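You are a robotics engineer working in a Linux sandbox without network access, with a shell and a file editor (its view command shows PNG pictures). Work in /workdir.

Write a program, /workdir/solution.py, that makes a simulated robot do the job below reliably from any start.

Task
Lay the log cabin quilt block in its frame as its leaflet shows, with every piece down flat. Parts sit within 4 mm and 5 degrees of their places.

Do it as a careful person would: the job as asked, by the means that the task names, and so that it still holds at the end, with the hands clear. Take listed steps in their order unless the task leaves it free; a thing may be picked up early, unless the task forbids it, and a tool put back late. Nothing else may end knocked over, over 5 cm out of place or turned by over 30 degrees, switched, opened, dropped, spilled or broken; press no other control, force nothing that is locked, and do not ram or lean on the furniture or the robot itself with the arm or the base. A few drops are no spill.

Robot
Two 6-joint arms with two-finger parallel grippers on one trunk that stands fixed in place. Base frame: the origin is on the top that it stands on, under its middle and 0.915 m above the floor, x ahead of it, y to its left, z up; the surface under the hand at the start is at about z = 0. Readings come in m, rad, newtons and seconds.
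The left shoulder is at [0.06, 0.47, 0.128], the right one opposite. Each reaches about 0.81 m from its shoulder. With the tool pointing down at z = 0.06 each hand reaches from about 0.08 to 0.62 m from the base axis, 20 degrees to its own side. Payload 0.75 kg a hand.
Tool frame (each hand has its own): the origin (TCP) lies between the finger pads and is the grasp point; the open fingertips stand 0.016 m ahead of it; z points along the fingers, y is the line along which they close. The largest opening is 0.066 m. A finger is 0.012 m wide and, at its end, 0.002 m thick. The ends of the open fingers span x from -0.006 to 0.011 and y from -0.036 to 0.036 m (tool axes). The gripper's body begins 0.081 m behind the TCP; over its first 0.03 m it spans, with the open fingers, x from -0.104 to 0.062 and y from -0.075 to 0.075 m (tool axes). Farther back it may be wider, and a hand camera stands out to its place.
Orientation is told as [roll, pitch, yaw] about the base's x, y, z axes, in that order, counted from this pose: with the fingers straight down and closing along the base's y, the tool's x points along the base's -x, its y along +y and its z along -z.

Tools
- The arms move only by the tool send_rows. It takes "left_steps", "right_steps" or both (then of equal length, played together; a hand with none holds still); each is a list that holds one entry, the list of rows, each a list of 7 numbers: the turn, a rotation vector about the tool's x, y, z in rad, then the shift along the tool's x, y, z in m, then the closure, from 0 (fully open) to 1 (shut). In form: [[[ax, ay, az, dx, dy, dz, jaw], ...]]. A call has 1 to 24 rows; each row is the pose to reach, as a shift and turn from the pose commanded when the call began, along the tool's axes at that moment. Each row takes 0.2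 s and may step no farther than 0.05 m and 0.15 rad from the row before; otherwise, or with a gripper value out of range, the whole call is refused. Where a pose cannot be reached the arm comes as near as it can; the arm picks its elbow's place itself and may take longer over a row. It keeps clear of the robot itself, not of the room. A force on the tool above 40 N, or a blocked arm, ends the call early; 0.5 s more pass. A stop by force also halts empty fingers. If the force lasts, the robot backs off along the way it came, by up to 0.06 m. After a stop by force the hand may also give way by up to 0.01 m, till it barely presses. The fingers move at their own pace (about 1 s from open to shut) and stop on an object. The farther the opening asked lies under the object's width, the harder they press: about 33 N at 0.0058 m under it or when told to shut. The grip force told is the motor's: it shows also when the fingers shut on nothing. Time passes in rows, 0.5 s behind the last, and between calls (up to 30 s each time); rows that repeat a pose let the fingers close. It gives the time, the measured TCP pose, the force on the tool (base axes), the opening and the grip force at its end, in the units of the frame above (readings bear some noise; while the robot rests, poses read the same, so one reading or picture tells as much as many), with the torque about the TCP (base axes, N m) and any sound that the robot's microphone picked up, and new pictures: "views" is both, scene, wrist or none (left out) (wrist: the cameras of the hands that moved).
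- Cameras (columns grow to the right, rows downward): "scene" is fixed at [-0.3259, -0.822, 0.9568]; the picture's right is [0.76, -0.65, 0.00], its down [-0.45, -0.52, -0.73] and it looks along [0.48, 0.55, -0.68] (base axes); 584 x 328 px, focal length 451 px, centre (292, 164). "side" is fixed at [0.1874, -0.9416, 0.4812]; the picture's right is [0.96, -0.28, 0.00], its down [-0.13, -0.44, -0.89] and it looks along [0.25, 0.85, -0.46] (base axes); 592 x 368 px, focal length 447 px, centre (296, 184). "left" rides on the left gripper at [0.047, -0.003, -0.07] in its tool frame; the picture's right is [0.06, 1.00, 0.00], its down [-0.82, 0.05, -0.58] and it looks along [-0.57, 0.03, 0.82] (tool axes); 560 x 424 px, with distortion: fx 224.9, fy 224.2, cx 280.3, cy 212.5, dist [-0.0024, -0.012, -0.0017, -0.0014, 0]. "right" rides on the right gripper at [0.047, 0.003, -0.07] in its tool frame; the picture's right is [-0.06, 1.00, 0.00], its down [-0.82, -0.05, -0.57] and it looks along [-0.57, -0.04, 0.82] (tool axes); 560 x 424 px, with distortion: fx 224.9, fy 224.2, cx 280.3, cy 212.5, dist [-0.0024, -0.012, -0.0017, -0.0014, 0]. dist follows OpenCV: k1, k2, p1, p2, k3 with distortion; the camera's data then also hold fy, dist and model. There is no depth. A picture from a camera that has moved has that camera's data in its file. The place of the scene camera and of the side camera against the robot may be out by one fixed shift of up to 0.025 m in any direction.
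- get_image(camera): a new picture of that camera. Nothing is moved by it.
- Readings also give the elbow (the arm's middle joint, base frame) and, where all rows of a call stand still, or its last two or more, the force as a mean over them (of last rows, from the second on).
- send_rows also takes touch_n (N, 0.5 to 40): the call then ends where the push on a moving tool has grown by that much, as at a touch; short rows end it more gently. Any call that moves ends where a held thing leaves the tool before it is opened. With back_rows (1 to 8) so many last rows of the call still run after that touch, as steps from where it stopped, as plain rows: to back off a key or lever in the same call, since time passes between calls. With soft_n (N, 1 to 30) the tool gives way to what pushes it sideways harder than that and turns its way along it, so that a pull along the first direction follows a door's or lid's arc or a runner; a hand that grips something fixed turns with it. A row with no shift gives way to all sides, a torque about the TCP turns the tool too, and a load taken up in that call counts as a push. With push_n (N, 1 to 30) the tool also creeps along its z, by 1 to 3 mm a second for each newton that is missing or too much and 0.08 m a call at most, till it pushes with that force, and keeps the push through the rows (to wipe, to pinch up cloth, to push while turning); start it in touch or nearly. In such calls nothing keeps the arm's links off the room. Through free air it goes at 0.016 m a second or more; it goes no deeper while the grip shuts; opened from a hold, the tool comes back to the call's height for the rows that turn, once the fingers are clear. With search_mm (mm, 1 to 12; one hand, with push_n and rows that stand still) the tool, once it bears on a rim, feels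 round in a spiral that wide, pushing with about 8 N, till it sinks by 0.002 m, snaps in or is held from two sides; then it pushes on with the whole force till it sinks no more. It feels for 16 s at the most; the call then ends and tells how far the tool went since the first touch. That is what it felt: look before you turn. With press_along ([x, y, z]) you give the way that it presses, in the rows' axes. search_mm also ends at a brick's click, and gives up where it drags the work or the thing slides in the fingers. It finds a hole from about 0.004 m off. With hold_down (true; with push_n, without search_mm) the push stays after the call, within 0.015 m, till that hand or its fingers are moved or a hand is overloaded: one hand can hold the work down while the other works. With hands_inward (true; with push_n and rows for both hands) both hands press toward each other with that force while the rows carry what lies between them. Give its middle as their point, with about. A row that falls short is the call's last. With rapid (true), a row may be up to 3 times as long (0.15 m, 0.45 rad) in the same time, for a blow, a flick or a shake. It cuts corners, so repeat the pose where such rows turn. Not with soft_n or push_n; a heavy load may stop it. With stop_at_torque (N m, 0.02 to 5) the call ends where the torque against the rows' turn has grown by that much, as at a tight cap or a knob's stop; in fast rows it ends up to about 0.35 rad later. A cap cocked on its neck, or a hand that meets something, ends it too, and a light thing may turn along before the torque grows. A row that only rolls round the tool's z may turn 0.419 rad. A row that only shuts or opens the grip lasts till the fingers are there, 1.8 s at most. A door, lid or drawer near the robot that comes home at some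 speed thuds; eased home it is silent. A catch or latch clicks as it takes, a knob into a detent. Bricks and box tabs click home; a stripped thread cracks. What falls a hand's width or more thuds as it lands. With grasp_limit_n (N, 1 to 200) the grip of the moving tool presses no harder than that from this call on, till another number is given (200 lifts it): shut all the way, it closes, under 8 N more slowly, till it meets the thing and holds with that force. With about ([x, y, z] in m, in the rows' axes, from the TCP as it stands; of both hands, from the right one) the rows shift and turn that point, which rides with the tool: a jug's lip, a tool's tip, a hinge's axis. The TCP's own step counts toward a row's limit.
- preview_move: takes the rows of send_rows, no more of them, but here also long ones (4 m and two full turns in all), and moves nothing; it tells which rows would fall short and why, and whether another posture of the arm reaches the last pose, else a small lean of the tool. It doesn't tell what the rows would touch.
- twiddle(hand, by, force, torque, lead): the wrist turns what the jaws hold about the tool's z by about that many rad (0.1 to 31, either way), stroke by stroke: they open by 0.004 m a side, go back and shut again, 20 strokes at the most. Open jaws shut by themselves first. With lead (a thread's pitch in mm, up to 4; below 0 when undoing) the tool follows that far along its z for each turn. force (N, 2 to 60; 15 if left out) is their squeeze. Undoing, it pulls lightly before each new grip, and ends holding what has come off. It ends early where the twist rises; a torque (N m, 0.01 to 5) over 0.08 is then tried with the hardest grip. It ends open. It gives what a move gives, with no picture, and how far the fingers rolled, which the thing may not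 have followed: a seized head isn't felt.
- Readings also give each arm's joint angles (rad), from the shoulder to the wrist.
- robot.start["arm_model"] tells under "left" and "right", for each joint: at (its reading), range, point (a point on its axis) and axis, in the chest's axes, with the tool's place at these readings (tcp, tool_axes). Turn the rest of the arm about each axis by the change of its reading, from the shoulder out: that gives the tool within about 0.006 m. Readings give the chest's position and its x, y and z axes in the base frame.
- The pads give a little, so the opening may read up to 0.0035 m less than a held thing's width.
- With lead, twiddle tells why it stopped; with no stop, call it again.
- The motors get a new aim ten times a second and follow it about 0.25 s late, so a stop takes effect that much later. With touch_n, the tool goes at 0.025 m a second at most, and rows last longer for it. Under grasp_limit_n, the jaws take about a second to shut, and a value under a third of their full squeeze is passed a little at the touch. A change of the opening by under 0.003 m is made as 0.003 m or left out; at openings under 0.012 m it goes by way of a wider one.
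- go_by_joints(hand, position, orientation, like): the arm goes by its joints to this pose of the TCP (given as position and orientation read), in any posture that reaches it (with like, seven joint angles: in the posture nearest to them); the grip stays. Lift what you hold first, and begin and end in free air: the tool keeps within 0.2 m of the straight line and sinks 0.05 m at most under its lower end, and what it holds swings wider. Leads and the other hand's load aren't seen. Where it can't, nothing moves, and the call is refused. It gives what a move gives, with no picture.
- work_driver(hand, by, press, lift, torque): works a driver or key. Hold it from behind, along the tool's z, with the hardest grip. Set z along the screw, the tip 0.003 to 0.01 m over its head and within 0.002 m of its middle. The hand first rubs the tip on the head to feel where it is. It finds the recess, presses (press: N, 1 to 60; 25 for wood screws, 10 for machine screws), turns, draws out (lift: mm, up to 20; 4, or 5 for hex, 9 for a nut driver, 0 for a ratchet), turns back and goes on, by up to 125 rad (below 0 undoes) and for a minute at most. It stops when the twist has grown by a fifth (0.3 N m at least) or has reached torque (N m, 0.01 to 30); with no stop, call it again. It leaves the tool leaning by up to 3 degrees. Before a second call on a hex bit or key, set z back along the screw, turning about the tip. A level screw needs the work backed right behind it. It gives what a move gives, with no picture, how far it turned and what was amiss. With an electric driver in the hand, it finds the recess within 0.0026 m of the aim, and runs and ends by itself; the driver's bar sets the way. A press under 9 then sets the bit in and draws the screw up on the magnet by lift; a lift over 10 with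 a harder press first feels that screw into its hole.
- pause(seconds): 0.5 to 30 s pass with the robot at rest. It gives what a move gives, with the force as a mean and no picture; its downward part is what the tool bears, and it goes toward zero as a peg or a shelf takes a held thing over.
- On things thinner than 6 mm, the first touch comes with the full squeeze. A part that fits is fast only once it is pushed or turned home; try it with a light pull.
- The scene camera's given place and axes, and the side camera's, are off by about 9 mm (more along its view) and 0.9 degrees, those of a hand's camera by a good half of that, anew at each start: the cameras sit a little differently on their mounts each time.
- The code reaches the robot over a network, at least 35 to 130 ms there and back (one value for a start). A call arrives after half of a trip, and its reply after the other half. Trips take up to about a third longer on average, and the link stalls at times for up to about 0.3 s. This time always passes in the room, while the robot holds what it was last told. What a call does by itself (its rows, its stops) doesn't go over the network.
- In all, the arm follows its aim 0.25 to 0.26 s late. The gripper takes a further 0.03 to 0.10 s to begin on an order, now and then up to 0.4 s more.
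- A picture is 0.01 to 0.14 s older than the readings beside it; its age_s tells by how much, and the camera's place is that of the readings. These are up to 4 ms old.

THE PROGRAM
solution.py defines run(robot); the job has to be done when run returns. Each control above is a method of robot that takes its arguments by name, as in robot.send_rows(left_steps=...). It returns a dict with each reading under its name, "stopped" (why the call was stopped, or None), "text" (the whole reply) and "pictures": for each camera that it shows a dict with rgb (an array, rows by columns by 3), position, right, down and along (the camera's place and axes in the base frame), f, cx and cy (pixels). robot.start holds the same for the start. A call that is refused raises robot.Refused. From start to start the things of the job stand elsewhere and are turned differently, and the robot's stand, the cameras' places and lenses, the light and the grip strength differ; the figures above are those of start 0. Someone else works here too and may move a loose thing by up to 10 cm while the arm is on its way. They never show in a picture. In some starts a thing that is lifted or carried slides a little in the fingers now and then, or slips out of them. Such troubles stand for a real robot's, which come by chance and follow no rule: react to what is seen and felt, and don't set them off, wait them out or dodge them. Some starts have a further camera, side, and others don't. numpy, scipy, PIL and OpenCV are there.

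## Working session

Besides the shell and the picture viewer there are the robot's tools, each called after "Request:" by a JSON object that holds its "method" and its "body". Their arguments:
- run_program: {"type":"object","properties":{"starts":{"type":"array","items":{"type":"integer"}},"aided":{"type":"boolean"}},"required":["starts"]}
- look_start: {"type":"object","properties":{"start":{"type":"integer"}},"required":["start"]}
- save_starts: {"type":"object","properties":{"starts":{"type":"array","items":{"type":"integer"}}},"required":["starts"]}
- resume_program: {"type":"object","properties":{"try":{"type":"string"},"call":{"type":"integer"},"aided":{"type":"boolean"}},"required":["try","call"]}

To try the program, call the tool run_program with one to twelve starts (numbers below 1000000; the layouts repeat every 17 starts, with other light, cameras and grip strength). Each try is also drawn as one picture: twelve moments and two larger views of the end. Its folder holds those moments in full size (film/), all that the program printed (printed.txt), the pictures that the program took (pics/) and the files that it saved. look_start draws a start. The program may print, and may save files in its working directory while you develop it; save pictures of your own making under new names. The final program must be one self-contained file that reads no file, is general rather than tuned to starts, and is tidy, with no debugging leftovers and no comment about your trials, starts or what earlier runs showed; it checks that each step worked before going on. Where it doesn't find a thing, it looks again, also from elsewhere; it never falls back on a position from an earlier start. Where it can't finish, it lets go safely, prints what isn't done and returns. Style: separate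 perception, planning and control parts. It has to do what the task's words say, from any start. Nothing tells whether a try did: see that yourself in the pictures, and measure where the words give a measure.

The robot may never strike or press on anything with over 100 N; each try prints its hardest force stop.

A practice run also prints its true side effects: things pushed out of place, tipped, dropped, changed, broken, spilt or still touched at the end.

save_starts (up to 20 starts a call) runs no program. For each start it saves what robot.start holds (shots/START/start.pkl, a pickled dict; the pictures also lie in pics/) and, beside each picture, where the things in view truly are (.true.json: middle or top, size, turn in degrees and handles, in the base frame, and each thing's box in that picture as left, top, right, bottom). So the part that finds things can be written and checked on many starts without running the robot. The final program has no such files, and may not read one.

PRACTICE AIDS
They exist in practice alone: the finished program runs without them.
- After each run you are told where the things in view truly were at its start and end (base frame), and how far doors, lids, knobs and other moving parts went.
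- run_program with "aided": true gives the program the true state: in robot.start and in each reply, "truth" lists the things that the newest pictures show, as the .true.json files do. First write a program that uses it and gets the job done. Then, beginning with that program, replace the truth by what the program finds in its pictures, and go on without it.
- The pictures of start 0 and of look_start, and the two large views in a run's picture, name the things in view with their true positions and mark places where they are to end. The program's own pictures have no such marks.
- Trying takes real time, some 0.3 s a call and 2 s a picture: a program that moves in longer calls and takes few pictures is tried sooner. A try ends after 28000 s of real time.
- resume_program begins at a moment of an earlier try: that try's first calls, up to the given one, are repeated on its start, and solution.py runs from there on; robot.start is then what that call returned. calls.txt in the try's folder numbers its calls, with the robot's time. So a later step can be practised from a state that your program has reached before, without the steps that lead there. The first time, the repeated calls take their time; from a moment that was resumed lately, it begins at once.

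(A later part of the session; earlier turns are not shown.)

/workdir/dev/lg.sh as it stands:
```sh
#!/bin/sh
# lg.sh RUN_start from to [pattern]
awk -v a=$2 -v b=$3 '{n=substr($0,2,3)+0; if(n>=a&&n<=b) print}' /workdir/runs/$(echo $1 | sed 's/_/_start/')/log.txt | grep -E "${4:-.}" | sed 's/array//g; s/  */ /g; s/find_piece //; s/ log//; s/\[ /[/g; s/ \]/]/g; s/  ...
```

Request:
{"method": "run_program", "body": {"starts": [300,317,316,334,323,324,325,326,327,328,329,330], "aided": false}}

```text
start 300: the program ran to its end; ended at 716 s after 397 calls; force stops 0; side effects: none; picture: runs/040_start300/film.png
truly, at the start (base frame, m): quilt block frame middle [0.226, -0.076, 0.012], turned -93.0 degrees; long blue log middle [0.252, 0.3, 0.013], turned -5.0 degrees; short blue log middle [0.223, 0.122, 0.013], turned -5.0 degrees; long pink log middle [0.251, 0.18, 0.013], turned -5.0 degrees; short pink log middle [0.286, 0.237, 0.013], turned -5.0 degrees; long purple log middle [0.393, -0.462, 0.017], turned 23.0 degrees; short purple log middle [0.235, -0.333, 0.017], turned 23.0 degrees; long yellow log middle [0.356, -0.347, 0.017], turned 23.0 degrees; short yellow log middle [0.269, -0.449, 0.017], turned 23.0 degrees; long green log middle [0.391, -0.398, 0.021], turned 23.0 degrees; short green log middle [0.235, -0.398, 0.021], turned 23.0 degrees; long cream log middle [0.355, -0.282, 0.021], turned 23.0 degrees; short cream log middle [0.155, 0.249, 0.021], turned -5.0 degrees; red hearth square middle [0.271, -0.514, 0.025], turned 23.0 degrees; short log tray middle [0.32, -0.398, 0.007], turned -67.0 degrees; sugar packet middle [0.52, 0.031, 0.01], turned -98.0 degrees
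truly, at the end (base frame, m): quilt block frame middle [0.226, -0.076, 0.012], turned -93.0 degrees; long blue log middle [0.23, 0.012, 0.024], turned -3.0 degrees; short blue log middle [0.137, -0.083, 0.024], turned 87.0 degrees; long pink log middle [0.234, -0.165, 0.024], turned -3.0 degrees; short pink log middle [0.314, -0.08, 0.024], turned 87.0 degrees; long purple log middle [0.23, -0.012, 0.028], turned -3.0 degrees; short purple log middle [0.161, -0.084, 0.028], turned 87.0 degrees; long yellow log middle [0.235, -0.14, 0.028], turned -3.0 degrees; short yellow log middle [0.289, -0.08, 0.028], turned 87.0 degrees; long green log middle [0.229, -0.037, 0.032], turned -3.0 degrees; short green log middle [0.186, -0.086, 0.032], turned 87.0 degrees; long cream log middle [0.236, -0.116, 0.032], turned -3.0 degrees; short cream log middle [0.265, -0.079, 0.032], turned 87.0 degrees; red hearth square middle [0.227, -0.076, 0.036], turned -3.0 degrees; long log tray middle [0.243, 0.208, 0.007], turned -95.0 degrees; short log tray middle [0.32, -0.398, 0.007], turned -67.0 degrees
truly, parts that move: second island drawer slides from 0 (shut) to 400 (open) mm: 0 at the start, 0 to 0 on the way, 0 at the end
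The quilt block is laid.

start 317: the program ran to its end; ended at 741 s after 430 calls; force stops 0; side effects: none; picture: runs/040_start317/film.png
truly, at the start (base frame, m): quilt block frame middle [0.226, -0.076, 0.012], turned -93.0 degrees; long blue log middle [0.252, 0.3, 0.013], turned -5.0 degrees; short blue log middle [0.223, 0.122, 0.013], turned -5.0 degrees; long pink log middle [0.251, 0.18, 0.013], turned -5.0 degrees; short pink log middle [0.286, 0.237, 0.013], turned -5.0 degrees; long purple log middle [0.393, -0.462, 0.017], turned 23.0 degrees; short purple log middle [0.235, -0.333, 0.017], turned 23.0 degrees; long yellow log middle [0.356, -0.347, 0.017], turned 23.0 degrees; short yellow log middle [0.269, -0.449, 0.017], turned 23.0 degrees; long green log middle [0.391, -0.398, 0.021], turned 23.0 degrees; short green log middle [0.235, -0.398, 0.021], turned 23.0 degrees; long cream log middle [0.355, -0.282, 0.021], turned 23.0 degrees; short cream log middle [0.155, 0.249, 0.021], turned -5.0 degrees; red hearth square middle [0.271, -0.514, 0.025], turned 23.0 degrees; long log tray middle [0.243, 0.208, 0.007], turned -95.0 degrees; cocoa packet middle [0.511, -0.034, 0.01], turned -98.0 degrees
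truly, at the end (base frame, m): quilt block frame middle [0.226, -0.076, 0.012], turned -93.0 degrees; long blue log middle [0.23, 0.012, 0.024], turned -3.0 degrees; short blue log middle [0.137, -0.084, 0.024], turned 87.0 degrees; long pink log middle [0.233, -0.165, 0.024], turned -3.0 degrees; short pink log middle [0.314, -0.08, 0.024], turned 87.0 degrees; long purple log middle [0.229, -0.013, 0.028], turned -3.0 degrees; short purple log middle [0.161, -0.086, 0.028], turned 87.0 degrees; long yellow log middle [0.234, -0.141, 0.028], turned -3.0 degrees; short yellow log middle [0.289, -0.079, 0.028], turned 87.0 degrees; long green log middle [0.229, -0.037, 0.032], turned -3.0 degrees; short green log middle [0.186, -0.087, 0.032], turned 87.0 degrees; long cream log middle [0.235, -0.116, 0.032], turned -3.0 degrees; short cream log middle [0.265, -0.079, 0.032], turned 87.0 degrees; red hearth square middle [0.225, -0.077, 0.036], turned -3.0 degrees; long log tray middle [0.243, 0.208, 0.007], turned -95.0 degrees; short log tray middle [0.32, -0.398, 0.007], turned -67.0 degrees
Mishap: the frame is not where it was.
Mishap: the long yellow log does not sit well.
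The quilt block is laid.

start 316: the program ran to its end; ended at 849 s after 429 calls; force stops 0; side effects: none; picture: runs/040_start316/film.png
truly, at the start (base frame, m): quilt block frame middle [0.219, -0.059, 0.012], turned -179.0 degrees; long blue log middle [0.26, 0.327, 0.013], turned -8.0 degrees; short blue log middle [0.223, 0.15, 0.013], turned -8.0 degrees; long pink log middle [0.253, 0.206, 0.013], turned -8.0 degrees; short pink log middle [0.292, 0.262, 0.013], turned -8.0 degrees; long purple log middle [0.378, -0.422, 0.017], turned 1.0 degrees; short purple log middle [0.28, -0.243, 0.017], turned 1.0 degrees; long yellow log middle [0.387, -0.302, 0.017], turned 1.0 degrees; short yellow log middle [0.268, -0.363, 0.017], turned 1.0 degrees; long green log middle [0.4, -0.362, 0.021], turned 1.0 degrees; short green log middle [0.256, -0.303, 0.021], turned 1.0 degrees; long cream log middle [0.411, -0.242, 0.021], turned 1.0 degrees; short cream log middle [0.161, 0.28, 0.021], turned -8.0 degrees; red hearth square middle [0.245, -0.424, 0.025], turned 1.0 degrees; short log tray middle [0.334, -0.336, 0.007], turned -89.0 degrees; long log tray middle [0.247, 0.234, 0.007], turned -98.0 degrees
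truly, at the end (base frame, m): quilt block frame middle [0.219, -0.059, 0.012], turned -180.0 degrees; long blue log middle [0.22, 0.029, 0.024], turned 0.0 degrees; short blue log middle [0.131, -0.071, 0.024], turned 90.0 degrees; long pink log middle [0.232, -0.148, 0.024], turned 0.0 degrees; short pink log middle [0.308, -0.059, 0.024], turned 90.0 degrees; long purple log middle [0.219, 0.004, 0.028], turned 0.0 degrees; short purple log middle [0.156, -0.071, 0.028], turned 90.0 degrees; long yellow log middle [0.231, -0.123, 0.028], turned 0.0 degrees; short yellow log middle [0.283, -0.058, 0.028], turned 90.0 degrees; long green log middle [0.22, -0.02, 0.032], turned 0.0 degrees; short green log middle [0.18, -0.073, 0.032], turned 90.0 degrees; long cream log middle [0.232, -0.098, 0.032], turned 1.0 degrees; short cream log middle [0.259, -0.058, 0.032], turned 90.0 degrees; red hearth square middle [0.219, -0.058, 0.036], turned 0.0 degrees; long log tray middle [0.247, 0.234, 0.007], turned -98.0 degrees; short log tray middle [0.334, -0.336, 0.007], turned -89.0 degrees
truly, parts that move: first island drawer slides from 0 (shut) to 400 (open) mm: 0 at the start, 0 to 0 on the way, 0 at the end; second island drawer slides from 0 (shut) to 400 (open) mm: 0 at the start, 0 to 0 on the way, 0 at the end
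Mishap: the long pink log is not where it was.
The quilt block is laid.

start 334: the program ran to its end; ended at 692 s after 394 calls; force stops 0; side effects: none; picture: runs/040_start334/film.png
truly, at the start (base frame, m): quilt block frame middle [0.226, -0.076, 0.012], turned -93.0 degrees; long blue log middle [0.252, 0.3, 0.013], turned -5.0 degrees; short blue log middle [0.223, 0.122, 0.013], turned -5.0 degrees; long pink log middle [0.251, 0.18, 0.013], turned -5.0 degrees; short pink log middle [0.286, 0.237, 0.013], turned -5.0 degrees; long purple log middle [0.393, -0.462, 0.017], turned 23.0 degrees; short purple log middle [0.235, -0.333, 0.017], turned 23.0 degrees; long yellow log middle [0.356, -0.347, 0.017], turned 23.0 degrees; short yellow log middle [0.269, -0.449, 0.017], turned 23.0 degrees; long green log middle [0.391, -0.398, 0.021], turned 23.0 degrees; short green log middle [0.235, -0.398, 0.021], turned 23.0 degrees; long cream log middle [0.355, -0.282, 0.021], turned 23.0 degrees; short cream log middle [0.155, 0.249, 0.021], turned -5.0 degrees; red hearth square middle [0.271, -0.514, 0.025], turned 23.0 degrees; long log tray middle [0.243, 0.208, 0.007], turned -95.0 degrees; cocoa packet middle [0.511, -0.034, 0.01], turned -98.0 degrees
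truly, at the end (base frame, m): quilt block frame middle [0.226, -0.076, 0.012], turned -93.0 degrees; long blue log middle [0.23, 0.012, 0.024], turned -3.0 degrees; short blue log middle [0.137, -0.085, 0.024], turned 87.0 degrees; long pink log middle [0.234, -0.165, 0.024], turned -3.0 degrees; short pink log middle [0.314, -0.081, 0.024], turned 87.0 degrees; long purple log middle [0.23, -0.013, 0.028], turned -3.0 degrees; short purple log middle [0.161, -0.086, 0.028], turned 87.0 degrees; long yellow log middle [0.235, -0.141, 0.028], turned -3.0 degrees; short yellow log middle [0.289, -0.08, 0.028], turned 87.0 degrees; long green log middle [0.229, -0.037, 0.032], turned -3.0 degrees; short green log middle [0.186, -0.087, 0.032], turned 87.0 degrees; long cream log middle [0.234, -0.116, 0.032], turned -3.0 degrees; short cream log middle [0.265, -0.079, 0.032], turned 87.0 degrees; red hearth square middle [0.225, -0.077, 0.036], turned -2.0 degrees; long log tray middle [0.243, 0.208, 0.007], turned -95.0 degrees; short log tray middle [0.32, -0.398, 0.007], turned -67.0 degrees
truly, parts that move: first island drawer slides from 0 (shut) to 400 (open) mm: 0 at the start, 0 to 0 on the way, 0 at the end; second island drawer slides from 0 (shut) to 400 (open) mm: 0 at the start, 0 to 0 on the way, 0 at the end
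The quilt block is laid.

start 323: the program ran to its end; ended at 707 s after 410 calls; force stops 0; side effects: none; picture: runs/040_start323/film.png
truly, at the start (base frame, m): quilt block frame middle [0.255, -0.1, 0.012], turned -1.0 degrees; long blue log middle [0.259, 0.295, 0.013], turned 1.0 degrees; short blue log middle [0.251, 0.114, 0.013], turned 1.0 degrees; long pink log middle [0.272, 0.175, 0.013], turned 1.0 degrees; short pink log middle [0.3, 0.235, 0.013], turned 1.0 degrees; long purple log middle [0.372, -0.479, 0.017], turned 7.0 degrees; short purple log middle [0.255, -0.312, 0.017], turned 7.0 degrees; long yellow log middle [0.367, -0.359, 0.017], turned 7.0 degrees; short yellow log middle [0.256, -0.433, 0.017], turned 7.0 degrees; long green log middle [0.387, -0.417, 0.021], turned 7.0 degrees; short green log middle [0.237, -0.375, 0.021], turned 7.0 degrees; long cream log middle [0.385, -0.297, 0.021], turned 7.0 degrees; short cream log middle [0.168, 0.233, 0.021], turned 1.0 degrees; red hearth square middle [0.24, -0.495, 0.025], turned 7.0 degrees; short log tray middle [0.319, -0.398, 0.007], turned -83.0 degrees; jar candle middle [0.58, -0.377, 0.073], turned -90.0 degrees
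truly, at the end (base frame, m): quilt block frame middle [0.255, -0.1, 0.012], turned -1.0 degrees; long blue log middle [0.257, -0.011, 0.024], turned -1.0 degrees; short blue log middle [0.167, -0.11, 0.024], turned 89.0 degrees; long pink log middle [0.267, -0.188, 0.024], turned -1.0 degrees; short pink log middle [0.343, -0.102, 0.024], turned 89.0 degrees; long purple log middle [0.257, -0.036, 0.028], turned -1.0 degrees; short purple log middle [0.191, -0.112, 0.028], turned 89.0 degrees; long yellow log middle [0.266, -0.164, 0.028], turned -1.0 degrees; short yellow log middle [0.319, -0.101, 0.028], turned 89.0 degrees; long green log middle [0.256, -0.06, 0.032], turned -1.0 degrees; short green log middle [0.216, -0.112, 0.032], turned 89.0 degrees; long cream log middle [0.266, -0.139, 0.032], turned -1.0 degrees; short cream log middle [0.294, -0.101, 0.032], turned 89.0 degrees; red hearth square middle [0.256, -0.099, 0.036], turned -1.0 degrees; long log tray middle [0.261, 0.202, 0.007], turned -89.0 degrees; short log tray middle [0.319, -0.398, 0.007], turned -83.0 degrees
truly, parts that move: first island drawer slides from 0 (shut) to 400 (open) mm: 0 at the start, 0 to 0 on the way, 0 at the end; second island drawer slides from 0 (shut) to 400 (open) mm: 0 at the start, 0 to 0 on the way, 0 at the end
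Mishap: the short blue log is not where it was.
Mishap: the long yellow log does not go down.
The quilt block is laid.

start 324: the program ran to its end; ended at 907 s after 489 calls; force stops 0; side effects: none; picture: runs/040_start324/film.png
truly, at the start (base frame, m): quilt block frame middle [0.287, -0.096, 0.012], turned -9.0 degrees; long blue log middle [0.243, 0.298, 0.013], turned 1.0 degrees; short blue log middle [0.236, 0.118, 0.013], turned 1.0 degrees; long pink log middle [0.256, 0.178, 0.013], turned 1.0 degrees; short pink log middle [0.285, 0.239, 0.013], turned 1.0 degrees; long purple log middle [0.374, -0.503, 0.017], turned -1.0 degrees; short purple log middle [0.282, -0.322, 0.017], turned -1.0 degrees; long yellow log middle [0.387, -0.384, 0.017], turned -1.0 degrees; short yellow log middle [0.266, -0.441, 0.017], turned -1.0 degrees; long green log middle [0.398, -0.444, 0.021], turned -1.0 degrees; short green log middle [0.256, -0.381, 0.021], turned -1.0 degrees; long cream log middle [0.413, -0.324, 0.021], turned -1.0 degrees; short cream log middle [0.153, 0.236, 0.021], turned 1.0 degrees; red hearth square middle [0.241, -0.501, 0.025], turned -1.0 degrees; long log tray middle [0.245, 0.205, 0.007], turned -89.0 degrees; cocoa packet middle [0.511, -0.034, 0.01], turned -98.0 degrees
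truly, at the end (base frame, m): quilt block frame middle [0.287, -0.095, 0.012], turned -9.0 degrees; long blue log middle [0.301, -0.008, 0.024], turned -9.0 degrees; short blue log middle [0.198, -0.093, 0.024], turned 81.0 degrees; long pink log middle [0.285, -0.184, 0.024], turned -9.0 degrees; short pink log middle [0.374, -0.109, 0.024], turned 81.0 degrees; long purple log middle [0.298, -0.033, 0.028], turned -9.0 degrees; short purple log middle [0.222, -0.097, 0.028], turned 81.0 degrees; long yellow log middle [0.288, -0.16, 0.028], turned -9.0 degrees; short yellow log middle [0.35, -0.106, 0.028], turned 81.0 degrees; long green log middle [0.294, -0.057, 0.032], turned -9.0 degrees; short green log middle [0.246, -0.102, 0.032], turned 81.0 degrees; long cream log middle [0.292, -0.135, 0.032], turned -9.0 degrees; short cream log middle [0.325, -0.102, 0.032], turned 80.0 degrees; red hearth square middle [0.285, -0.095, 0.036], turned -10.0 degrees; long log tray middle [0.245, 0.205, 0.007], turned -89.0 degrees; short log tray middle [0.333, -0.416, 0.007], turned -91.0 degrees
truly, parts that move: first island drawer slides from 0 (shut) to 400 (open) mm: 0 at the start, 0 to 0 on the way, 0 at the end; second island drawer slides from 0 (shut) to 400 (open) mm: 0 at the start, 0 to 0 on the way, 0 at the end
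Mishap: the long yellow log is not where it was.
Mishap: the right arm stopped: stopped in row 9 (right hand): the held thing left the tool; the commanded pose is now the measured one.
The quilt block is laid.

start 325: the program ran to its end; ended at 846 s after 480 calls; force stops 0; side effects: none; picture: runs/040_start325/film.png
truly, at the start (base frame, m): quilt block frame middle [0.213, -0.119, 0.012], turned -88.0 degrees; long blue log middle [0.255, 0.303, 0.013], turned -10.0 degrees; short blue log middle [0.21, 0.129, 0.013], turned -10.0 degrees; long pink log middle [0.243, 0.184, 0.013], turned -10.0 degrees; short pink log middle [0.283, 0.237, 0.013], turned -10.0 degrees; long purple log middle [0.366, -0.49, 0.017], turned 11.0 degrees; short purple log middle [0.236, -0.333, 0.017], turned 11.0 degrees; long yellow log middle [0.352, -0.37, 0.017], turned 11.0 degrees; short yellow log middle [0.247, -0.453, 0.017], turned 11.0 degrees; long green log middle [0.376, -0.426, 0.021], turned 11.0 degrees; short green log middle [0.223, -0.396, 0.021], turned 11.0 degrees; long cream log middle [0.364, -0.306, 0.021], turned 11.0 degrees; short cream log middle [0.153, 0.261, 0.021], turned -10.0 degrees; red hearth square middle [0.235, -0.516, 0.025], turned 11.0 degrees; sugar packet middle [0.52, 0.031, 0.01], turned -98.0 degrees; cocoa packet middle [0.511, -0.034, 0.01], turned -98.0 degrees
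truly, at the end (base frame, m): quilt block frame middle [0.213, -0.118, 0.012], turned -88.0 degrees; long blue log middle [0.21, -0.029, 0.024], turned 2.0 degrees; short blue log middle [0.125, -0.132, 0.024], turned 92.0 degrees; long pink log middle [0.301, -0.126, 0.024], turned 92.0 degrees; short pink log middle [0.283, 0.237, 0.013], turned -10.0 degrees; long purple log middle [0.21, -0.054, 0.028], turned 2.0 degrees; short purple log middle [0.149, -0.132, 0.028], turned 92.0 degrees; long yellow log middle [0.227, -0.183, 0.028], turned 2.0 degrees; short yellow log middle [0.276, -0.115, 0.028], turned 92.0 degrees; long green log middle [0.212, -0.079, 0.032], turned 2.0 degrees; short green log middle [0.174, -0.131, 0.032], turned 92.0 degrees; long cream log middle [0.225, -0.158, 0.032], turned 2.0 degrees; short cream log middle [0.252, -0.117, 0.032], turned 92.0 degrees; red hearth square middle [0.211, -0.118, 0.036], turned 2.0 degrees; long log tray middle [0.238, 0.212, 0.007], turned -100.0 degrees; short log tray middle [0.306, -0.413, 0.007], turned -79.0 degrees
truly, parts that move: first island drawer slides from 0 (shut) to 400 (open) mm: 0 at the start, 0 to 0 on the way, 0 at the end; second island drawer slides from 0 (shut) to 400 (open) mm: 0 at the start, 0 to 0 on the way, 0 at the end
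Mishap: the long purple log is not where it was.
Mishap: the frame is not where it was.
Mishap: the frame is not where it was.
Mishap: the frame is not where it was.
Mishap: the frame is not where it was.
Mishap: the frame is not where it was.
Mishap: the frame is not where it was.
Mishap: the frame is not where it was.
Not done, as the last look does not show every piece in its seat.  Not laid: long pink log.

start 326: the program ran to its end; ended at 690 s after 397 calls; force stops 0; side effects: none; picture: runs/040_start326/film.png
truly, at the start (base frame, m): quilt block frame middle [0.291, -0.122, 0.012], turned -89.0 degrees; long blue log middle [0.243, 0.31, 0.013], turned 10.0 degrees; short blue log middle [0.262, 0.131, 0.013], turned 10.0 degrees; long pink log middle [0.274, 0.194, 0.013], turned 10.0 degrees; short pink log middle [0.293, 0.258, 0.013], turned 10.0 degrees; long purple log middle [0.371, -0.507, 0.017], turned -6.0 degrees; short purple log middle [0.295, -0.318, 0.017], turned -6.0 degrees; long yellow log middle [0.394, -0.389, 0.017], turned -6.0 degrees; short yellow log middle [0.269, -0.436, 0.017], turned -6.0 degrees; long green log middle [0.401, -0.45, 0.021], turned -6.0 degrees; short green log middle [0.264, -0.375, 0.021], turned -6.0 degrees; long cream log middle [0.425, -0.332, 0.021], turned -6.0 degrees; short cream log middle [0.163, 0.235, 0.021], turned 10.0 degrees; red hearth square middle [0.239, -0.493, 0.025], turned -6.0 degrees; short log tray middle [0.338, -0.416, 0.007], turned -96.0 degrees; long log tray middle [0.259, 0.218, 0.007], turned -80.0 degrees
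truly, at the end (base frame, m): quilt block frame middle [0.291, -0.121, 0.012], turned -89.0 degrees; long blue log middle [0.291, -0.033, 0.024], turned 1.0 degrees; short blue log middle [0.203, -0.134, 0.024], turned 91.0 degrees; long pink log middle [0.306, -0.209, 0.024], turned 1.0 degrees; short pink log middle [0.38, -0.119, 0.024], turned 91.0 degrees; long purple log middle [0.291, -0.057, 0.028], turned 1.0 degrees; short purple log middle [0.228, -0.134, 0.028], turned 91.0 degrees; long yellow log middle [0.304, -0.185, 0.028], turned 1.0 degrees; short yellow log middle [0.355, -0.119, 0.028], turned 91.0 degrees; long green log middle [0.291, -0.082, 0.032], turned 1.0 degrees; short green log middle [0.252, -0.135, 0.032], turned 91.0 degrees; long cream log middle [0.304, -0.16, 0.032], turned 1.0 degrees; short cream log middle [0.331, -0.121, 0.032], turned 91.0 degrees; red hearth square middle [0.29, -0.119, 0.036], turned 1.0 degrees; long log tray middle [0.259, 0.218, 0.007], turned -80.0 degrees; short log tray middle [0.338, -0.416, 0.007], turned -96.0 degrees
The quilt block is laid.

start 327: the program ran to its end; ended at 690 s after 408 calls; force stops 0; side effects: none; picture: runs/040_start327/film.png
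truly, at the start (base frame, m): quilt block frame middle [0.244, -0.083, 0.012], turned -96.0 degrees; long blue log middle [0.267, 0.321, 0.013], turned 0.0 degrees; short blue log middle [0.256, 0.141, 0.013], turned 0.0 degrees; long pink log middle [0.278, 0.201, 0.013], turned 0.0 degrees; short pink log middle [0.308, 0.261, 0.013], turned 0.0 degrees; long purple log middle [0.383, -0.482, 0.017], turned 10.0 degrees; short purple log middle [0.258, -0.321, 0.017], turned 10.0 degrees; long yellow log middle [0.373, -0.362, 0.017], turned 10.0 degrees; short yellow log middle [0.266, -0.442, 0.017], turned 10.0 degrees; long green log middle [0.396, -0.419, 0.021], turned 10.0 degrees; short green log middle [0.244, -0.384, 0.021], turned 10.0 degrees; long cream log middle [0.387, -0.299, 0.021], turned 10.0 degrees; short cream log middle [0.176, 0.26, 0.021], turned 0.0 degrees; red hearth square middle [0.252, -0.505, 0.025], turned 10.0 degrees; sugar packet middle [0.52, 0.031, 0.01], turned -98.0 degrees; mint tea packet middle [0.529, 0.1, 0.01], turned -98.0 degrees
truly, at the end (base frame, m): quilt block frame middle [0.244, -0.083, 0.012], turned -97.0 degrees; long blue log middle [0.255, 0.004, 0.024], turned -7.0 degrees; short blue log middle [0.155, -0.085, 0.024], turned 83.0 degrees; long pink log middle [0.246, -0.172, 0.024], turned -7.0 degrees; short pink log middle [0.331, -0.094, 0.024], turned 83.0 degrees; long purple log middle [0.251, -0.02, 0.028], turned -7.0 degrees; short purple log middle [0.179, -0.09, 0.028], turned 83.0 degrees; long yellow log middle [0.248, -0.148, 0.028], turned -7.0 degrees; short yellow log middle [0.307, -0.092, 0.028], turned 83.0 degrees; long green log middle [0.247, -0.044, 0.032], turned -6.0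 degrees; short green log middle [0.203, -0.092, 0.032], turned 83.0 degrees; long cream log middle [0.25, -0.124, 0.032], turned -7.0 degrees; short cream log middle [0.283, -0.089, 0.032], turned 83.0 degrees; red hearth square middle [0.243, -0.084, 0.036], turned -7.0 degrees; long log tray middle [0.268, 0.228, 0.007], turned -90.0 degrees; short log tray middle [0.326, -0.404, 0.007], turned -80.0 degrees
truly, parts that move: second island drawer slides from 0 (shut) to 400 (open) mm: 0 at the start, 0 to 0 on the way, 0 at the end
Mishap: the right arm stopped: stopped in row 7 (right hand): the held thing left the tool; the commanded pose is now the measured one.
The quilt block is laid.

start 328: the program ran to its end; ended at 700 s after 395 calls; force stops 0; side effects: none; picture: runs/040_start328/film.png
truly, at the start (base frame, m): quilt block frame middle [0.27, -0.075, 0.012], turned -89.0 degrees; long blue log middle [0.237, 0.292, 0.013], turned 3.0 degrees; short blue log middle [0.234, 0.111, 0.013], turned 3.0 degrees; long pink log middle [0.253, 0.173, 0.013], turned 3.0 degrees; short pink log middle [0.28, 0.234, 0.013], turned 3.0 degrees; long purple log middle [0.387, -0.445, 0.017], turned 1.0 degrees; short purple log middle [0.286, -0.267, 0.017], turned 1.0 degrees; long yellow log middle [0.394, -0.324, 0.017], turned 1.0 degrees; short yellow log middle [0.276, -0.387, 0.017], turned 1.0 degrees; long green log middle [0.408, -0.384, 0.021], turned 1.0 degrees; short green log middle [0.263, -0.328, 0.021], turned 1.0 degrees; long cream log middle [0.417, -0.264, 0.021], turned 1.0 degrees; short cream log middle [0.148, 0.227, 0.021], turned 3.0 degrees; red hearth square middle [0.254, -0.448, 0.025], turned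 1.0 degrees; long log tray middle [0.242, 0.199, 0.007], turned -87.0 degrees; mint tea packet middle [0.529, 0.1, 0.01], turned -98.0 degrees
truly, at the end (base frame, m): quilt block frame middle [0.27, -0.075, 0.012], turned -89.0 degrees; long blue log middle [0.269, 0.014, 0.024], turned 1.0 degrees; short blue log middle [0.182, -0.089, 0.024], turned 91.0 degrees; long pink log middle [0.284, -0.163, 0.024], turned 1.0 degrees; short pink log middle [0.359, -0.072, 0.024], turned 91.0 degrees; long purple log middle [0.27, -0.011, 0.028], turned 1.0 degrees; short purple log middle [0.207, -0.088, 0.028], turned 91.0 degrees; long yellow log middle [0.284, -0.138, 0.028], turned 1.0 degrees; short yellow log middle [0.334, -0.073, 0.028], turned 91.0 degrees; long green log middle [0.27, -0.035, 0.032], turned 1.0 degrees; short green log middle [0.231, -0.089, 0.032], turned 91.0 degrees; long cream log middle [0.282, -0.114, 0.032], turned 1.0 degrees; short cream log middle [0.31, -0.074, 0.032], turned 91.0 degrees; red hearth square middle [0.269, -0.075, 0.036], turned 1.0 degrees; long log tray middle [0.242, 0.199, 0.007], turned -87.0 degrees; short log tray middle [0.341, -0.359, 0.007], turned -89.0 degrees
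truly, parts that move: first island drawer slides from 0 (shut) to 400 (open) mm: 0 at the start, 0 to 0 on the way, 0 at the end; second island drawer slides from 0 (shut) to 400 (open) mm: 0 at the start, 0 to 0 on the way, 0 at the end
The quilt block is laid.

start 329: the program ran to its end; ended at 664 s after 389 calls; force stops 0; side effects: none; picture: runs/040_start329/film.png
truly, at the start (base frame, m): quilt block frame middle [0.262, -0.09, 0.012], turned 10.0 degrees; long blue log middle [0.275, 0.294, 0.013], turned 1.0 degrees; short blue log middle [0.266, 0.114, 0.013], turned 1.0 degrees; long pink log middle [0.287, 0.174, 0.013], turned 1.0 degrees; short pink log middle [0.316, 0.234, 0.013], turned 1.0 degrees; long purple log middle [0.405, -0.491, 0.017], turned 10.0 degrees; short purple log middle [0.278, -0.331, 0.017], turned 10.0 degrees; long yellow log middle [0.393, -0.372, 0.017], turned 10.0 degrees; short yellow log middle [0.287, -0.452, 0.017], turned 10.0 degrees; long green log middle [0.417, -0.428, 0.021], turned 10.0 degrees; short green log middle [0.264, -0.395, 0.021], turned 10.0 degrees; long cream log middle [0.407, -0.308, 0.021], turned 10.0 degrees; short cream log middle [0.184, 0.232, 0.021], turned 1.0 degrees; red hearth square middle [0.274, -0.515, 0.025], turned 10.0 degrees; long log tray middle [0.276, 0.201, 0.007], turned -89.0 degrees; cocoa packet middle [0.511, -0.034, 0.01], turned -98.0 degrees
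truly, at the end (base frame, m): quilt block frame middle [0.262, -0.091, 0.012], turned 10.0 degrees; long blue log middle [0.248, -0.004, 0.024], turned 10.0 degrees; short blue log middle [0.178, -0.118, 0.024], turned 100.0 degrees; long pink log middle [0.29, -0.175, 0.024], turned 10.0 degrees; short pink log middle [0.349, -0.075, 0.024], turned 100.0 degrees; long purple log middle [0.252, -0.028, 0.028], turned 10.0 degrees; short purple log middle [0.202, -0.113, 0.028], turned 100.0 degrees; long yellow log middle [0.285, -0.151, 0.028], turned 10.0 degrees; short yellow log middle [0.325, -0.079, 0.028], turned 100.0 degrees; long green log middle [0.257, -0.052, 0.032], turned 10.0 degrees; short green log middle [0.226, -0.111, 0.032], turned 100.0 degrees; long cream log middle [0.281, -0.127, 0.032], turned 10.0 degrees; short cream log middle [0.301, -0.085, 0.032], turned 100.0 degrees; red hearth square middle [0.262, -0.091, 0.036], turned 10.0 degrees; long log tray middle [0.276, 0.201, 0.007], turned -89.0 degrees; short log tray middle [0.347, -0.413, 0.007], turned -80.0 degrees
truly, parts that move: second island drawer slides from 0 (shut) to 400 (open) mm: 0 at the start, 0 to 0 on the way, 0 at the end
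The quilt block is laid.

start 330: the program ran to its end; ended at 827 s after 418 calls; force stops 0; side effects: none; picture: runs/040_start330/film.png
truly, at the start (base frame, m): quilt block frame middle [0.246, -0.075, 0.012], turned -92.0 degrees; long blue log middle [0.279, 0.321, 0.013], turned -5.0 degrees; short blue log middle [0.252, 0.142, 0.013], turned -5.0 degrees; long pink log middle [0.279, 0.2, 0.013], turned -5.0 degrees; short pink log middle [0.314, 0.258, 0.013], turned -5.0 degrees; long purple log middle [0.357, -0.482, 0.017], turned -12.0 degrees; short purple log middle [0.3, -0.286, 0.017], turned -12.0 degrees; long yellow log middle [0.391, -0.366, 0.017], turned -12.0 degrees; short yellow log middle [0.263, -0.401, 0.017], turned -12.0 degrees; long green log middle [0.392, -0.428, 0.021], turned -12.0 degrees; short green log middle [0.263, -0.34, 0.021], turned -12.0 degrees; long cream log middle [0.428, -0.313, 0.021], turned -12.0 degrees; short cream log middle [0.182, 0.268, 0.021], turned -5.0 degrees; red hearth square middle [0.227, -0.455, 0.025], turned -12.0 degrees; sugar packet middle [0.52, 0.031, 0.01], turned -98.0 degrees; cocoa packet middle [0.511, -0.034, 0.01], turned -98.0 degrees
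truly, at the end (base frame, m): quilt block frame middle [0.246, -0.075, 0.012], turned -92.0 degrees; long blue log middle [0.25, 0.013, 0.024], turned -2.0 degrees; short blue log middle [0.157, -0.083, 0.024], turned 88.0 degrees; long pink log middle [0.255, -0.163, 0.024], turned -2.0 degrees; short pink log middle [0.334, -0.077, 0.024], turned 88.0 degrees; long purple log middle [0.249, -0.011, 0.028], turned -2.0 degrees; short purple log middle [0.182, -0.085, 0.028], turned 88.0 degrees; long yellow log middle [0.256, -0.139, 0.028], turned -2.0 degrees; short yellow log middle [0.31, -0.077, 0.028], turned 88.0 degrees; long green log middle [0.247, -0.036, 0.032], turned -2.0 degrees; short green log middle [0.206, -0.086, 0.032], turned 88.0 degrees; long cream log middle [0.256, -0.114, 0.032], turned -2.0 degrees; short cream log middle [0.285, -0.076, 0.032], turned 88.0 degrees; red hearth square middle [0.246, -0.074, 0.036], turned -3.0 degrees; long log tray middle [0.271, 0.228, 0.007], turned -95.0 degrees; short log tray middle [0.333, -0.388, 0.007], turned -102.0 degrees
truly, parts that move: second island drawer slides from 0 (shut) to 400 (open) mm: 0 at the start, 0 to 0 on the way, 0 at the end
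The quilt block is laid.
```

```bash
cd /workdir; export OMP_NUM_THREADS=1; (python3 dev/snap.py 040_start325 > /tmp/snap_a.txt 2>&1 &); W=190 dev/lg.sh 040_325 0 190 | grep -v " move " | head -130
```

```text
[2 2] SURVEY right
[7 10] mount right True [2.6 2. -1.9 -0.2 0.2 0.5]
[9 12] follow frame True L1234 e0.99 c0.94 ends[1.0, 0.98] rel [5.5 1.3 -0.1 0.2 0.6 -2.3] chi 0.9 at [215. -120.8 0.] 1.5
[9 12] find_frame True ['L1234 e0.99 c0.94 ends[1.0, 0.98]'] (([215., -120.8]), np.float64(1.5))
[11 17] find_on_tray e2 long purple 1.4399356085338602 (([366., -496., 12.5]), ([0., 0., 10.6]), 0)
[11 17] find_on_tray e2 short purple 1.3512847870904992 (([377.6, -490.5, 20.6]), ([0., 0., 10.7]), 0)
[11 17] find_on_tray e2 short purple 1.427204620005585 (([237.6, -334.7, 13.2]), ([0., 0., 10.6]), 0)
[11 17] find_on_tray e2 long yellow 1.4971338404637347 (([352.7, -374.9, 14.8]), ([0., 0., 10.5]), 0)
[11 17] find_on_tray e2 short yellow 1.499498216536801 (([246.7, -455.9, 14.8]), ([0., 0., 10.6]), 0)
[11 17] find_on_tray e2 long green 1.3779529074731844 (([375.3, -430.8, 23.]), ([0., 0., 10.3]), 0)
[11 17] find_on_tray e2 short green 1.337468334917265 (([224.2, -398.6, 18.6]), ([0., 0., 11.1]), 0)
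[11 17] find_on_tray e2 long cream 1.4898877780935433 (([365.3, -311.6, 19.3]), ([0., 0., 10.7]), 0)
[11 17] find_on_tray e2 red hearth square 1.439112390596516 (([234.4, -519.9, 22.6]), ([0., 0., 10.6]), 0)
[11 17] SURVEY left
[15 31] mount left True [2.5 0.5 -1. 0.5 -0. -0.4]
[17 33] follow frame True L1018 e0.99 c0.72 ends[1.0, 1.0] rel [7.7 15.5 4.7 -1. 1.9 0.] chi 2.3 at [210.5 -119.4 0.] 1.2
[17 33] find_frame True ['L1018 e0.99 c0.72 ends[1.0, 1.0]'] (([210.5, -119.4]), np.float64(1.2))
[19 36] find_on_tray e2 long blue 1.457212750045417 (([255.8, 304.2, 14.]), ([0., 0., -11.3]), 0)
[19 36] find_on_tray e2 short blue 1.3946503625624402 (([209.1, 129.6, 12.2]), ([0., 0., -11.3]), 0)
[19 36] find_on_tray e2 short cream 1.4733552652086808 (([153.8, 263.2, 21.6]), ([0., 0., -11.2]), 0)
[19 36] PICK left long blue
[21 42] follow long blue True L504 e0.93 c1.00 ends[1.0, 1.0] rel [0.2 1.9 0.8 -0.1 0. 0.4] chi 0.6 at [255. 302. 13.5] -11.4
[21 42] GRASP merit 21 room 2.5 op 40 depth 9
[23 45] print long blue top [0.98] [-0.1 -0.1 0.5 0.1 0. -0.]
[23 45] GRASP merit 21 room 2.5 op 40 depth 9
[23 45] REACH_DOWN left long blue
[27 53] INSERT left long blue
[29 57] held [0.97] [66. -0.1 8.6 0. 0. -0.2] 
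[29 57] follow frame True L827 e0.96 c0.86 ends[0.89, 1.0] rel [0.4 1.2 -2. -0.3 0.2 -0.2] chi 1.5 at [210.7 -122.1 0.] 1.8
[31 60] held [0.97] [66. -0.1 8.6 0.1 0. -0.1] 
[31 60] follow frame True L837 e0.97 c0.89 ends[0.97, 1.0] rel [-0.1 -0.1 -0.4 -0.1 -0.1 -0.] chi 0.8 at [210.9 -122.2 0.] 1.8
[33 64] held [0.97] [66. -0.1 8.6 0.2 -0. -0.2] 
[33 64] follow frame True L781 e0.98 c0.91 ends[0.96, 1.0] rel [0. 0.2 -0.1 -0. -0. 0.] chi 0.3 at [210.9 -122.4 0.] 1.8
[33 64] MISFIT along 0.6 outward [-2.9 -2.8] up [0. 0.1]
[34 66] PUSH_OUT left long blue
[34 66] LET_GO
[37 68] held [0.97] [65.2 0.3 3.6 -0.2 -0.1 0.3] SLID 1.5
[37 68] follow frame True L890 e0.96 c0.90 ends[0.93, 1.0] rel [-0. -0.1 -0.1 -0. -0. -0.] chi 0.5 at [211. -122.2 0.] 1.8
[37 68] MISFIT along 0.6 outward [-3.5 -5.4] up [-1.2 -1.8]
[39 70] held [0.97] [65.2 0.2 3.7 -0.3 0. 0.2] 
[39 70] follow frame True L809 e0.97 c0.90 ends[0.93, 1.0] rel [-0.3 -1. -0. -0. -0. 0.2] chi 1.1 at [210.9 -121.6 0.] 1.6
[39 70] MISFIT along -0.4 outward [0.1 0.5] up [-1. -0.1]
[39 70] LET_GO
[40 71] CHECK left long blue
[42 74] follow frame True L1023 e0.94 c0.75 ends[0.89, 1.0] rel [-0.1 0.2 0.2 0. -0.1 -0.] chi 1.0 at [211. -121.7 0.] 1.6
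[42 74] print long blue top [0.98] [-0.3 -0.4 -1.3 -0.5 0. -0.1]
[42 74] MISFIT along -0.5 outward [-0.3 -0.] up [-1.2 -1.8]
[42 74] PICK left short blue
[44 77] follow short blue True L469 e0.98 c1.00 ends[0.75, 1.0] rel [0.4 0.3 -0.4 0. 0. 0.2] chi 0.3 at [210. 125.4 11.5] -11.1
[46 79] print short blue top [0.98] [-0.2 0.4 0. 0.2 -0. -0.]
[46 79] REACH_DOWN left short blue
[50 87] HAND_ON left short blue
[52 90] held [0.98] [23.2 -0. 9.5 0. 0. -0.3] 
[52 90] follow frame True L1507 e0.89 c0.92 ends[0.94, 1.0] rel [-0.2 -0.7 0.1 -0. -0. -0.1] chi 1.2 at [211.1 -120.5 0.] 1.8
[54 93] held [0.98] [23.2 -0. 9.5 -0. 0. -0.3] 
[54 93] follow frame True L899 e0.76 c0.97 ends[0.33, 0.47] rel [0.1 -0.2 -0.1 0. -0. -0.] chi 0.6 at [211.1 -120.4 0.] 1.9
[55 95] LET_GO
[56 96] MISFIT along 56.6 outward [-175.7 -1.2] up [0. 0.]
[56 96] PICK right short blue
[59 105] follow frame True L1973 e0.95 c0.93 ends[1.0, 1.0] rel [-2.9 1. -0.9 0.1 -0. -0.] chi 1.7 at [213. -120.6 0.] 2.1
[59 105] print short blue top [0.98] [0.2 -0.3 -1. 0. 0. -0.1]
[61 108] follow frame True L1035 e0.83 c0.86 ends[0.9, 0.86] rel [0.4 -0.7 -0.1 0. -0. 0.] chi 1.0 at [214.2 -119.8 0.] 2.3
[61 108] print short blue top [0.98] [-0.4 0.1 0. 0. -0. -0.]
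[61 108] REACH_DOWN right short blue
[64 114] settle miss [-0.2 0.2 -0.6 0.1 -0. 0.1] calls 1
[66 117] INSERT right short blue
[68 122] held [0.97] [-0.2 -0. 9.5 0. 0.2 -0.1] 
[68 122] follow frame True L758 e0.91 c0.96 ends[1.0] rel [-0.4 -0.2 0.6 0.2 0.1 -0.] chi 0.9 at [214.4 -119.4 0.] 2.3
[70 125] held [0.98] [-0.2 0.1 9.9 -0. 0.2 -0.1] 
[70 125] follow frame True L252 e0.94 c0.96 ends[0.99] rel [0.2 0.1 0. 0. -0. 0.] chi 0.4 at [214.5 -119.4 0.] 2.4
[72 129] held [0.97] [-0.2 -0. 9.6 -0. 0.2 -0.1] 
[72 129] follow frame True L477 e0.95 c0.99 ends[1.0, 0.87] rel [0.2 -0.4 -0.1 -0.1 -0. 0.2] chi 0.8 at [214.3 -119.1 0.] 2.2
[72 129] MISFIT along 0.5 outward [-5. -4.9] up [2.3 3.4]
[73 131] PUSH_OUT right short blue
[73 131] LET_GO
[76 133] held [0.97] [-0.7 -0. 5. 0.1 0.1 -0.] 
[76 133] follow frame True L468 e0.93 c0.99 ends[1.0, 0.9] rel [0.1 -0.5 -0.1 -0.1 -0. 0.2] chi 0.9 at [214.3 -118.8 0.] 2.0
[76 133] MISFIT along 0.8 outward [-3.9 -4.1] up [-1.1 -0.9]
[78 135] held [0.98] [-0.7 -0.1 4.9 0.2 0.1 -0.] 
[78 135] follow frame True L293 e0.99 c0.99 ends[1.0] rel [-0. 0.3 0. -0. 0. 0.1] chi 0.4 at [214.4 -119.1 0.] 1.9
[78 135] MISFIT along 0.7 outward [0.4 -0.] up [0.3 0.6]
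[78 135] LET_GO
[79 136] CHECK right short blue
[81 139] follow frame True L1360 e0.97 c0.96 ends[1.0, 1.0] rel [-0.5 -0. 0.3 0.1 0. -0.2] chi 1.3 at [214.6 -118.5 0.] 2.1
[81 139] print short blue top [0.98] [-0.1 -0.1 -1.1 -0.1 0.1 -0.]
[81 139] MISFIT along 0.5 outward [0. -0.1] up [-1.3 -1.4]
[81 139] SEARCH long pink
[83 144] find_anyhow e0 long pink 0 0
[85 150] find_anyhow e0 long pink 1.3807729595474583 (([297.2, 234.1, 10.7]), ([0.3, -1.4, -11.8]), 0)
[87 159] find_anyhow e0 long pink 1.3870259956540827 (([272.5, 238.4, 9.9]), ([0.4, 0.2, -10.4]), 0)
[89 167] find_anyhow e0 long pink 0 0
[91 171] find_anyhow e0 long pink 0 0
[93 175] find_anyhow e0 long pink 0 0
[95 179] find_anyhow e0 long pink 0 0
[98 185] find_on_tray e2 long pink 1.3655350592912938 (([244.3, 183.1, 10.6]), ([0., 0., -10.3]), 0)
[98 185] PICK left long pink
[100 189] follow long pink True L467 e1.00 c0.84 ends[0.49, 1.0] rel [-0.2 0. -0.8 0. 0.1 0.1] chi 0.5 at [244.5 183. 11.5] -10.4
[100 189] find_on_tray e2 short pink 1.3228742340282273 (([284.7, 236.6, 11.8]), ([0., 0., -10.2]), 0)
[102 192] print long pink top [0.89] [-0.1 -0.3 0.3 -0.1 0. -0.2]
[102 192] REACH_DOWN left long pink
[106 200] HAND_ON left long pink
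[108 203] held [0.86] [-0.1 0. 8.6 -0.1 0.1 0.] 
[108 203] follow frame True L1211 e0.88 c0.90 ends[0.87, 0.86] rel [0.2 -1.6 -0. -0. 0. 0.2] chi 1.5 at [214.8 -117.7 0.] 2.1
[110 206] held [0.86] [-0.1 -0. 8.8 -0.2 0.2 0.1] 
[110 206] follow frame True L182 e0.90 c0.75 ends[] rel [-0.1 0.9 0. 0. -0. 0.] chi 1.3 at [215.5 -118.2 0.] 1.9
[111 208] LET_GO
[112 210] MISFIT along 11.9 outward [-181.8 -181.6] up [15. 15.]
[112 210] PICK right long pink
[115 218] follow frame True L2210 e0.99 c0.88 ends[1.0, 1.0] rel [0.1 0.5 -0.1 0.1 0.1 -0.] chi 1.2 at [215.4 -118.5 0.] 2.0
[115 218] print long pink top [0.88] [0. 0.7 -0.5 -0.1 0.1 -0.1]
[117 221] follow frame True L620 e0.97 c0.92 ends[0.94, 0.97] rel [-0.1 0.2 0.1 0. 0. 0.1] chi 0.7 at [215.4 -118.6 0.] 1.9
[117 221] print long pink top [0.88] [-0.4 -0.1 0.6 -0.2 -0. -0.]
[117 221] REACH_DOWN right long pink
[121 229] INSERT right long pink
[123 232] held [0.84] [-0.4 -0. 9.2 0.2 -0. 0.1] 
[123 232] follow frame True L818 e0.95 c0.98 ends[0.31] rel [0.6 0. 0.2 0. -0. -0.] chi 0.6 at [214.9 -118.5 0.] 1.9
[125 235] held [0.83] [-0.4 -0. 9.3 0.4 -0.1 0.1] 
[125 235] follow frame True L193 e0.96 c0.95 ends[0.75] rel [-0.1 -0.1 -0.1 -0. 0. 0.] chi 0.3 at [214.9 -118.5 0.] 1.9
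[127 238] held [0.84] [-0.4 -0.1 9.1 0.3 -0. 0.] 
[127 238] follow frame True L214 e0.95 c0.94 ends[0.8] rel [0. -0.3 0. -0. -0. 0.] chi 0.4 at [214.9 -118.2 0.] 1.9
[127 238] MISFIT along 1.2 outward [-3.6 -3.6] up [3.3 3.1]
[128 240] PUSH_OUT right long pink
[128 240] LET_GO
[131 243] held [0.83] [-0.1 -0.1 4.9 -0.1 -0.2 -0.1] SLID 1.0
[131 243] follow frame True L323 e0.70 c0.96 ends[1.0] rel [0.2 0.1 0. -0. -0. -0.] chi 0.3 at [214.7 -118.3 0.] 1.9
[131 243] MISFIT along 0.8 outward [-4.6 -4.5] up [-1.1 -0.8]
[133 245] held [0.84] [-0.1 -0.1 4.8 -0. -0.2 -0.1] 
[133 245] follow frame True L229 e0.89 c0.98 ends[0.75] rel [-0.1 0.1 -0. -0. 0. -0.1] chi 0.2 at [214.7 -118.4 0.] 1.9
[133 245] MISFIT along -0.0 outward [0.1 0.3] up [0.4 0.3]
[133 245] LET_GO
```

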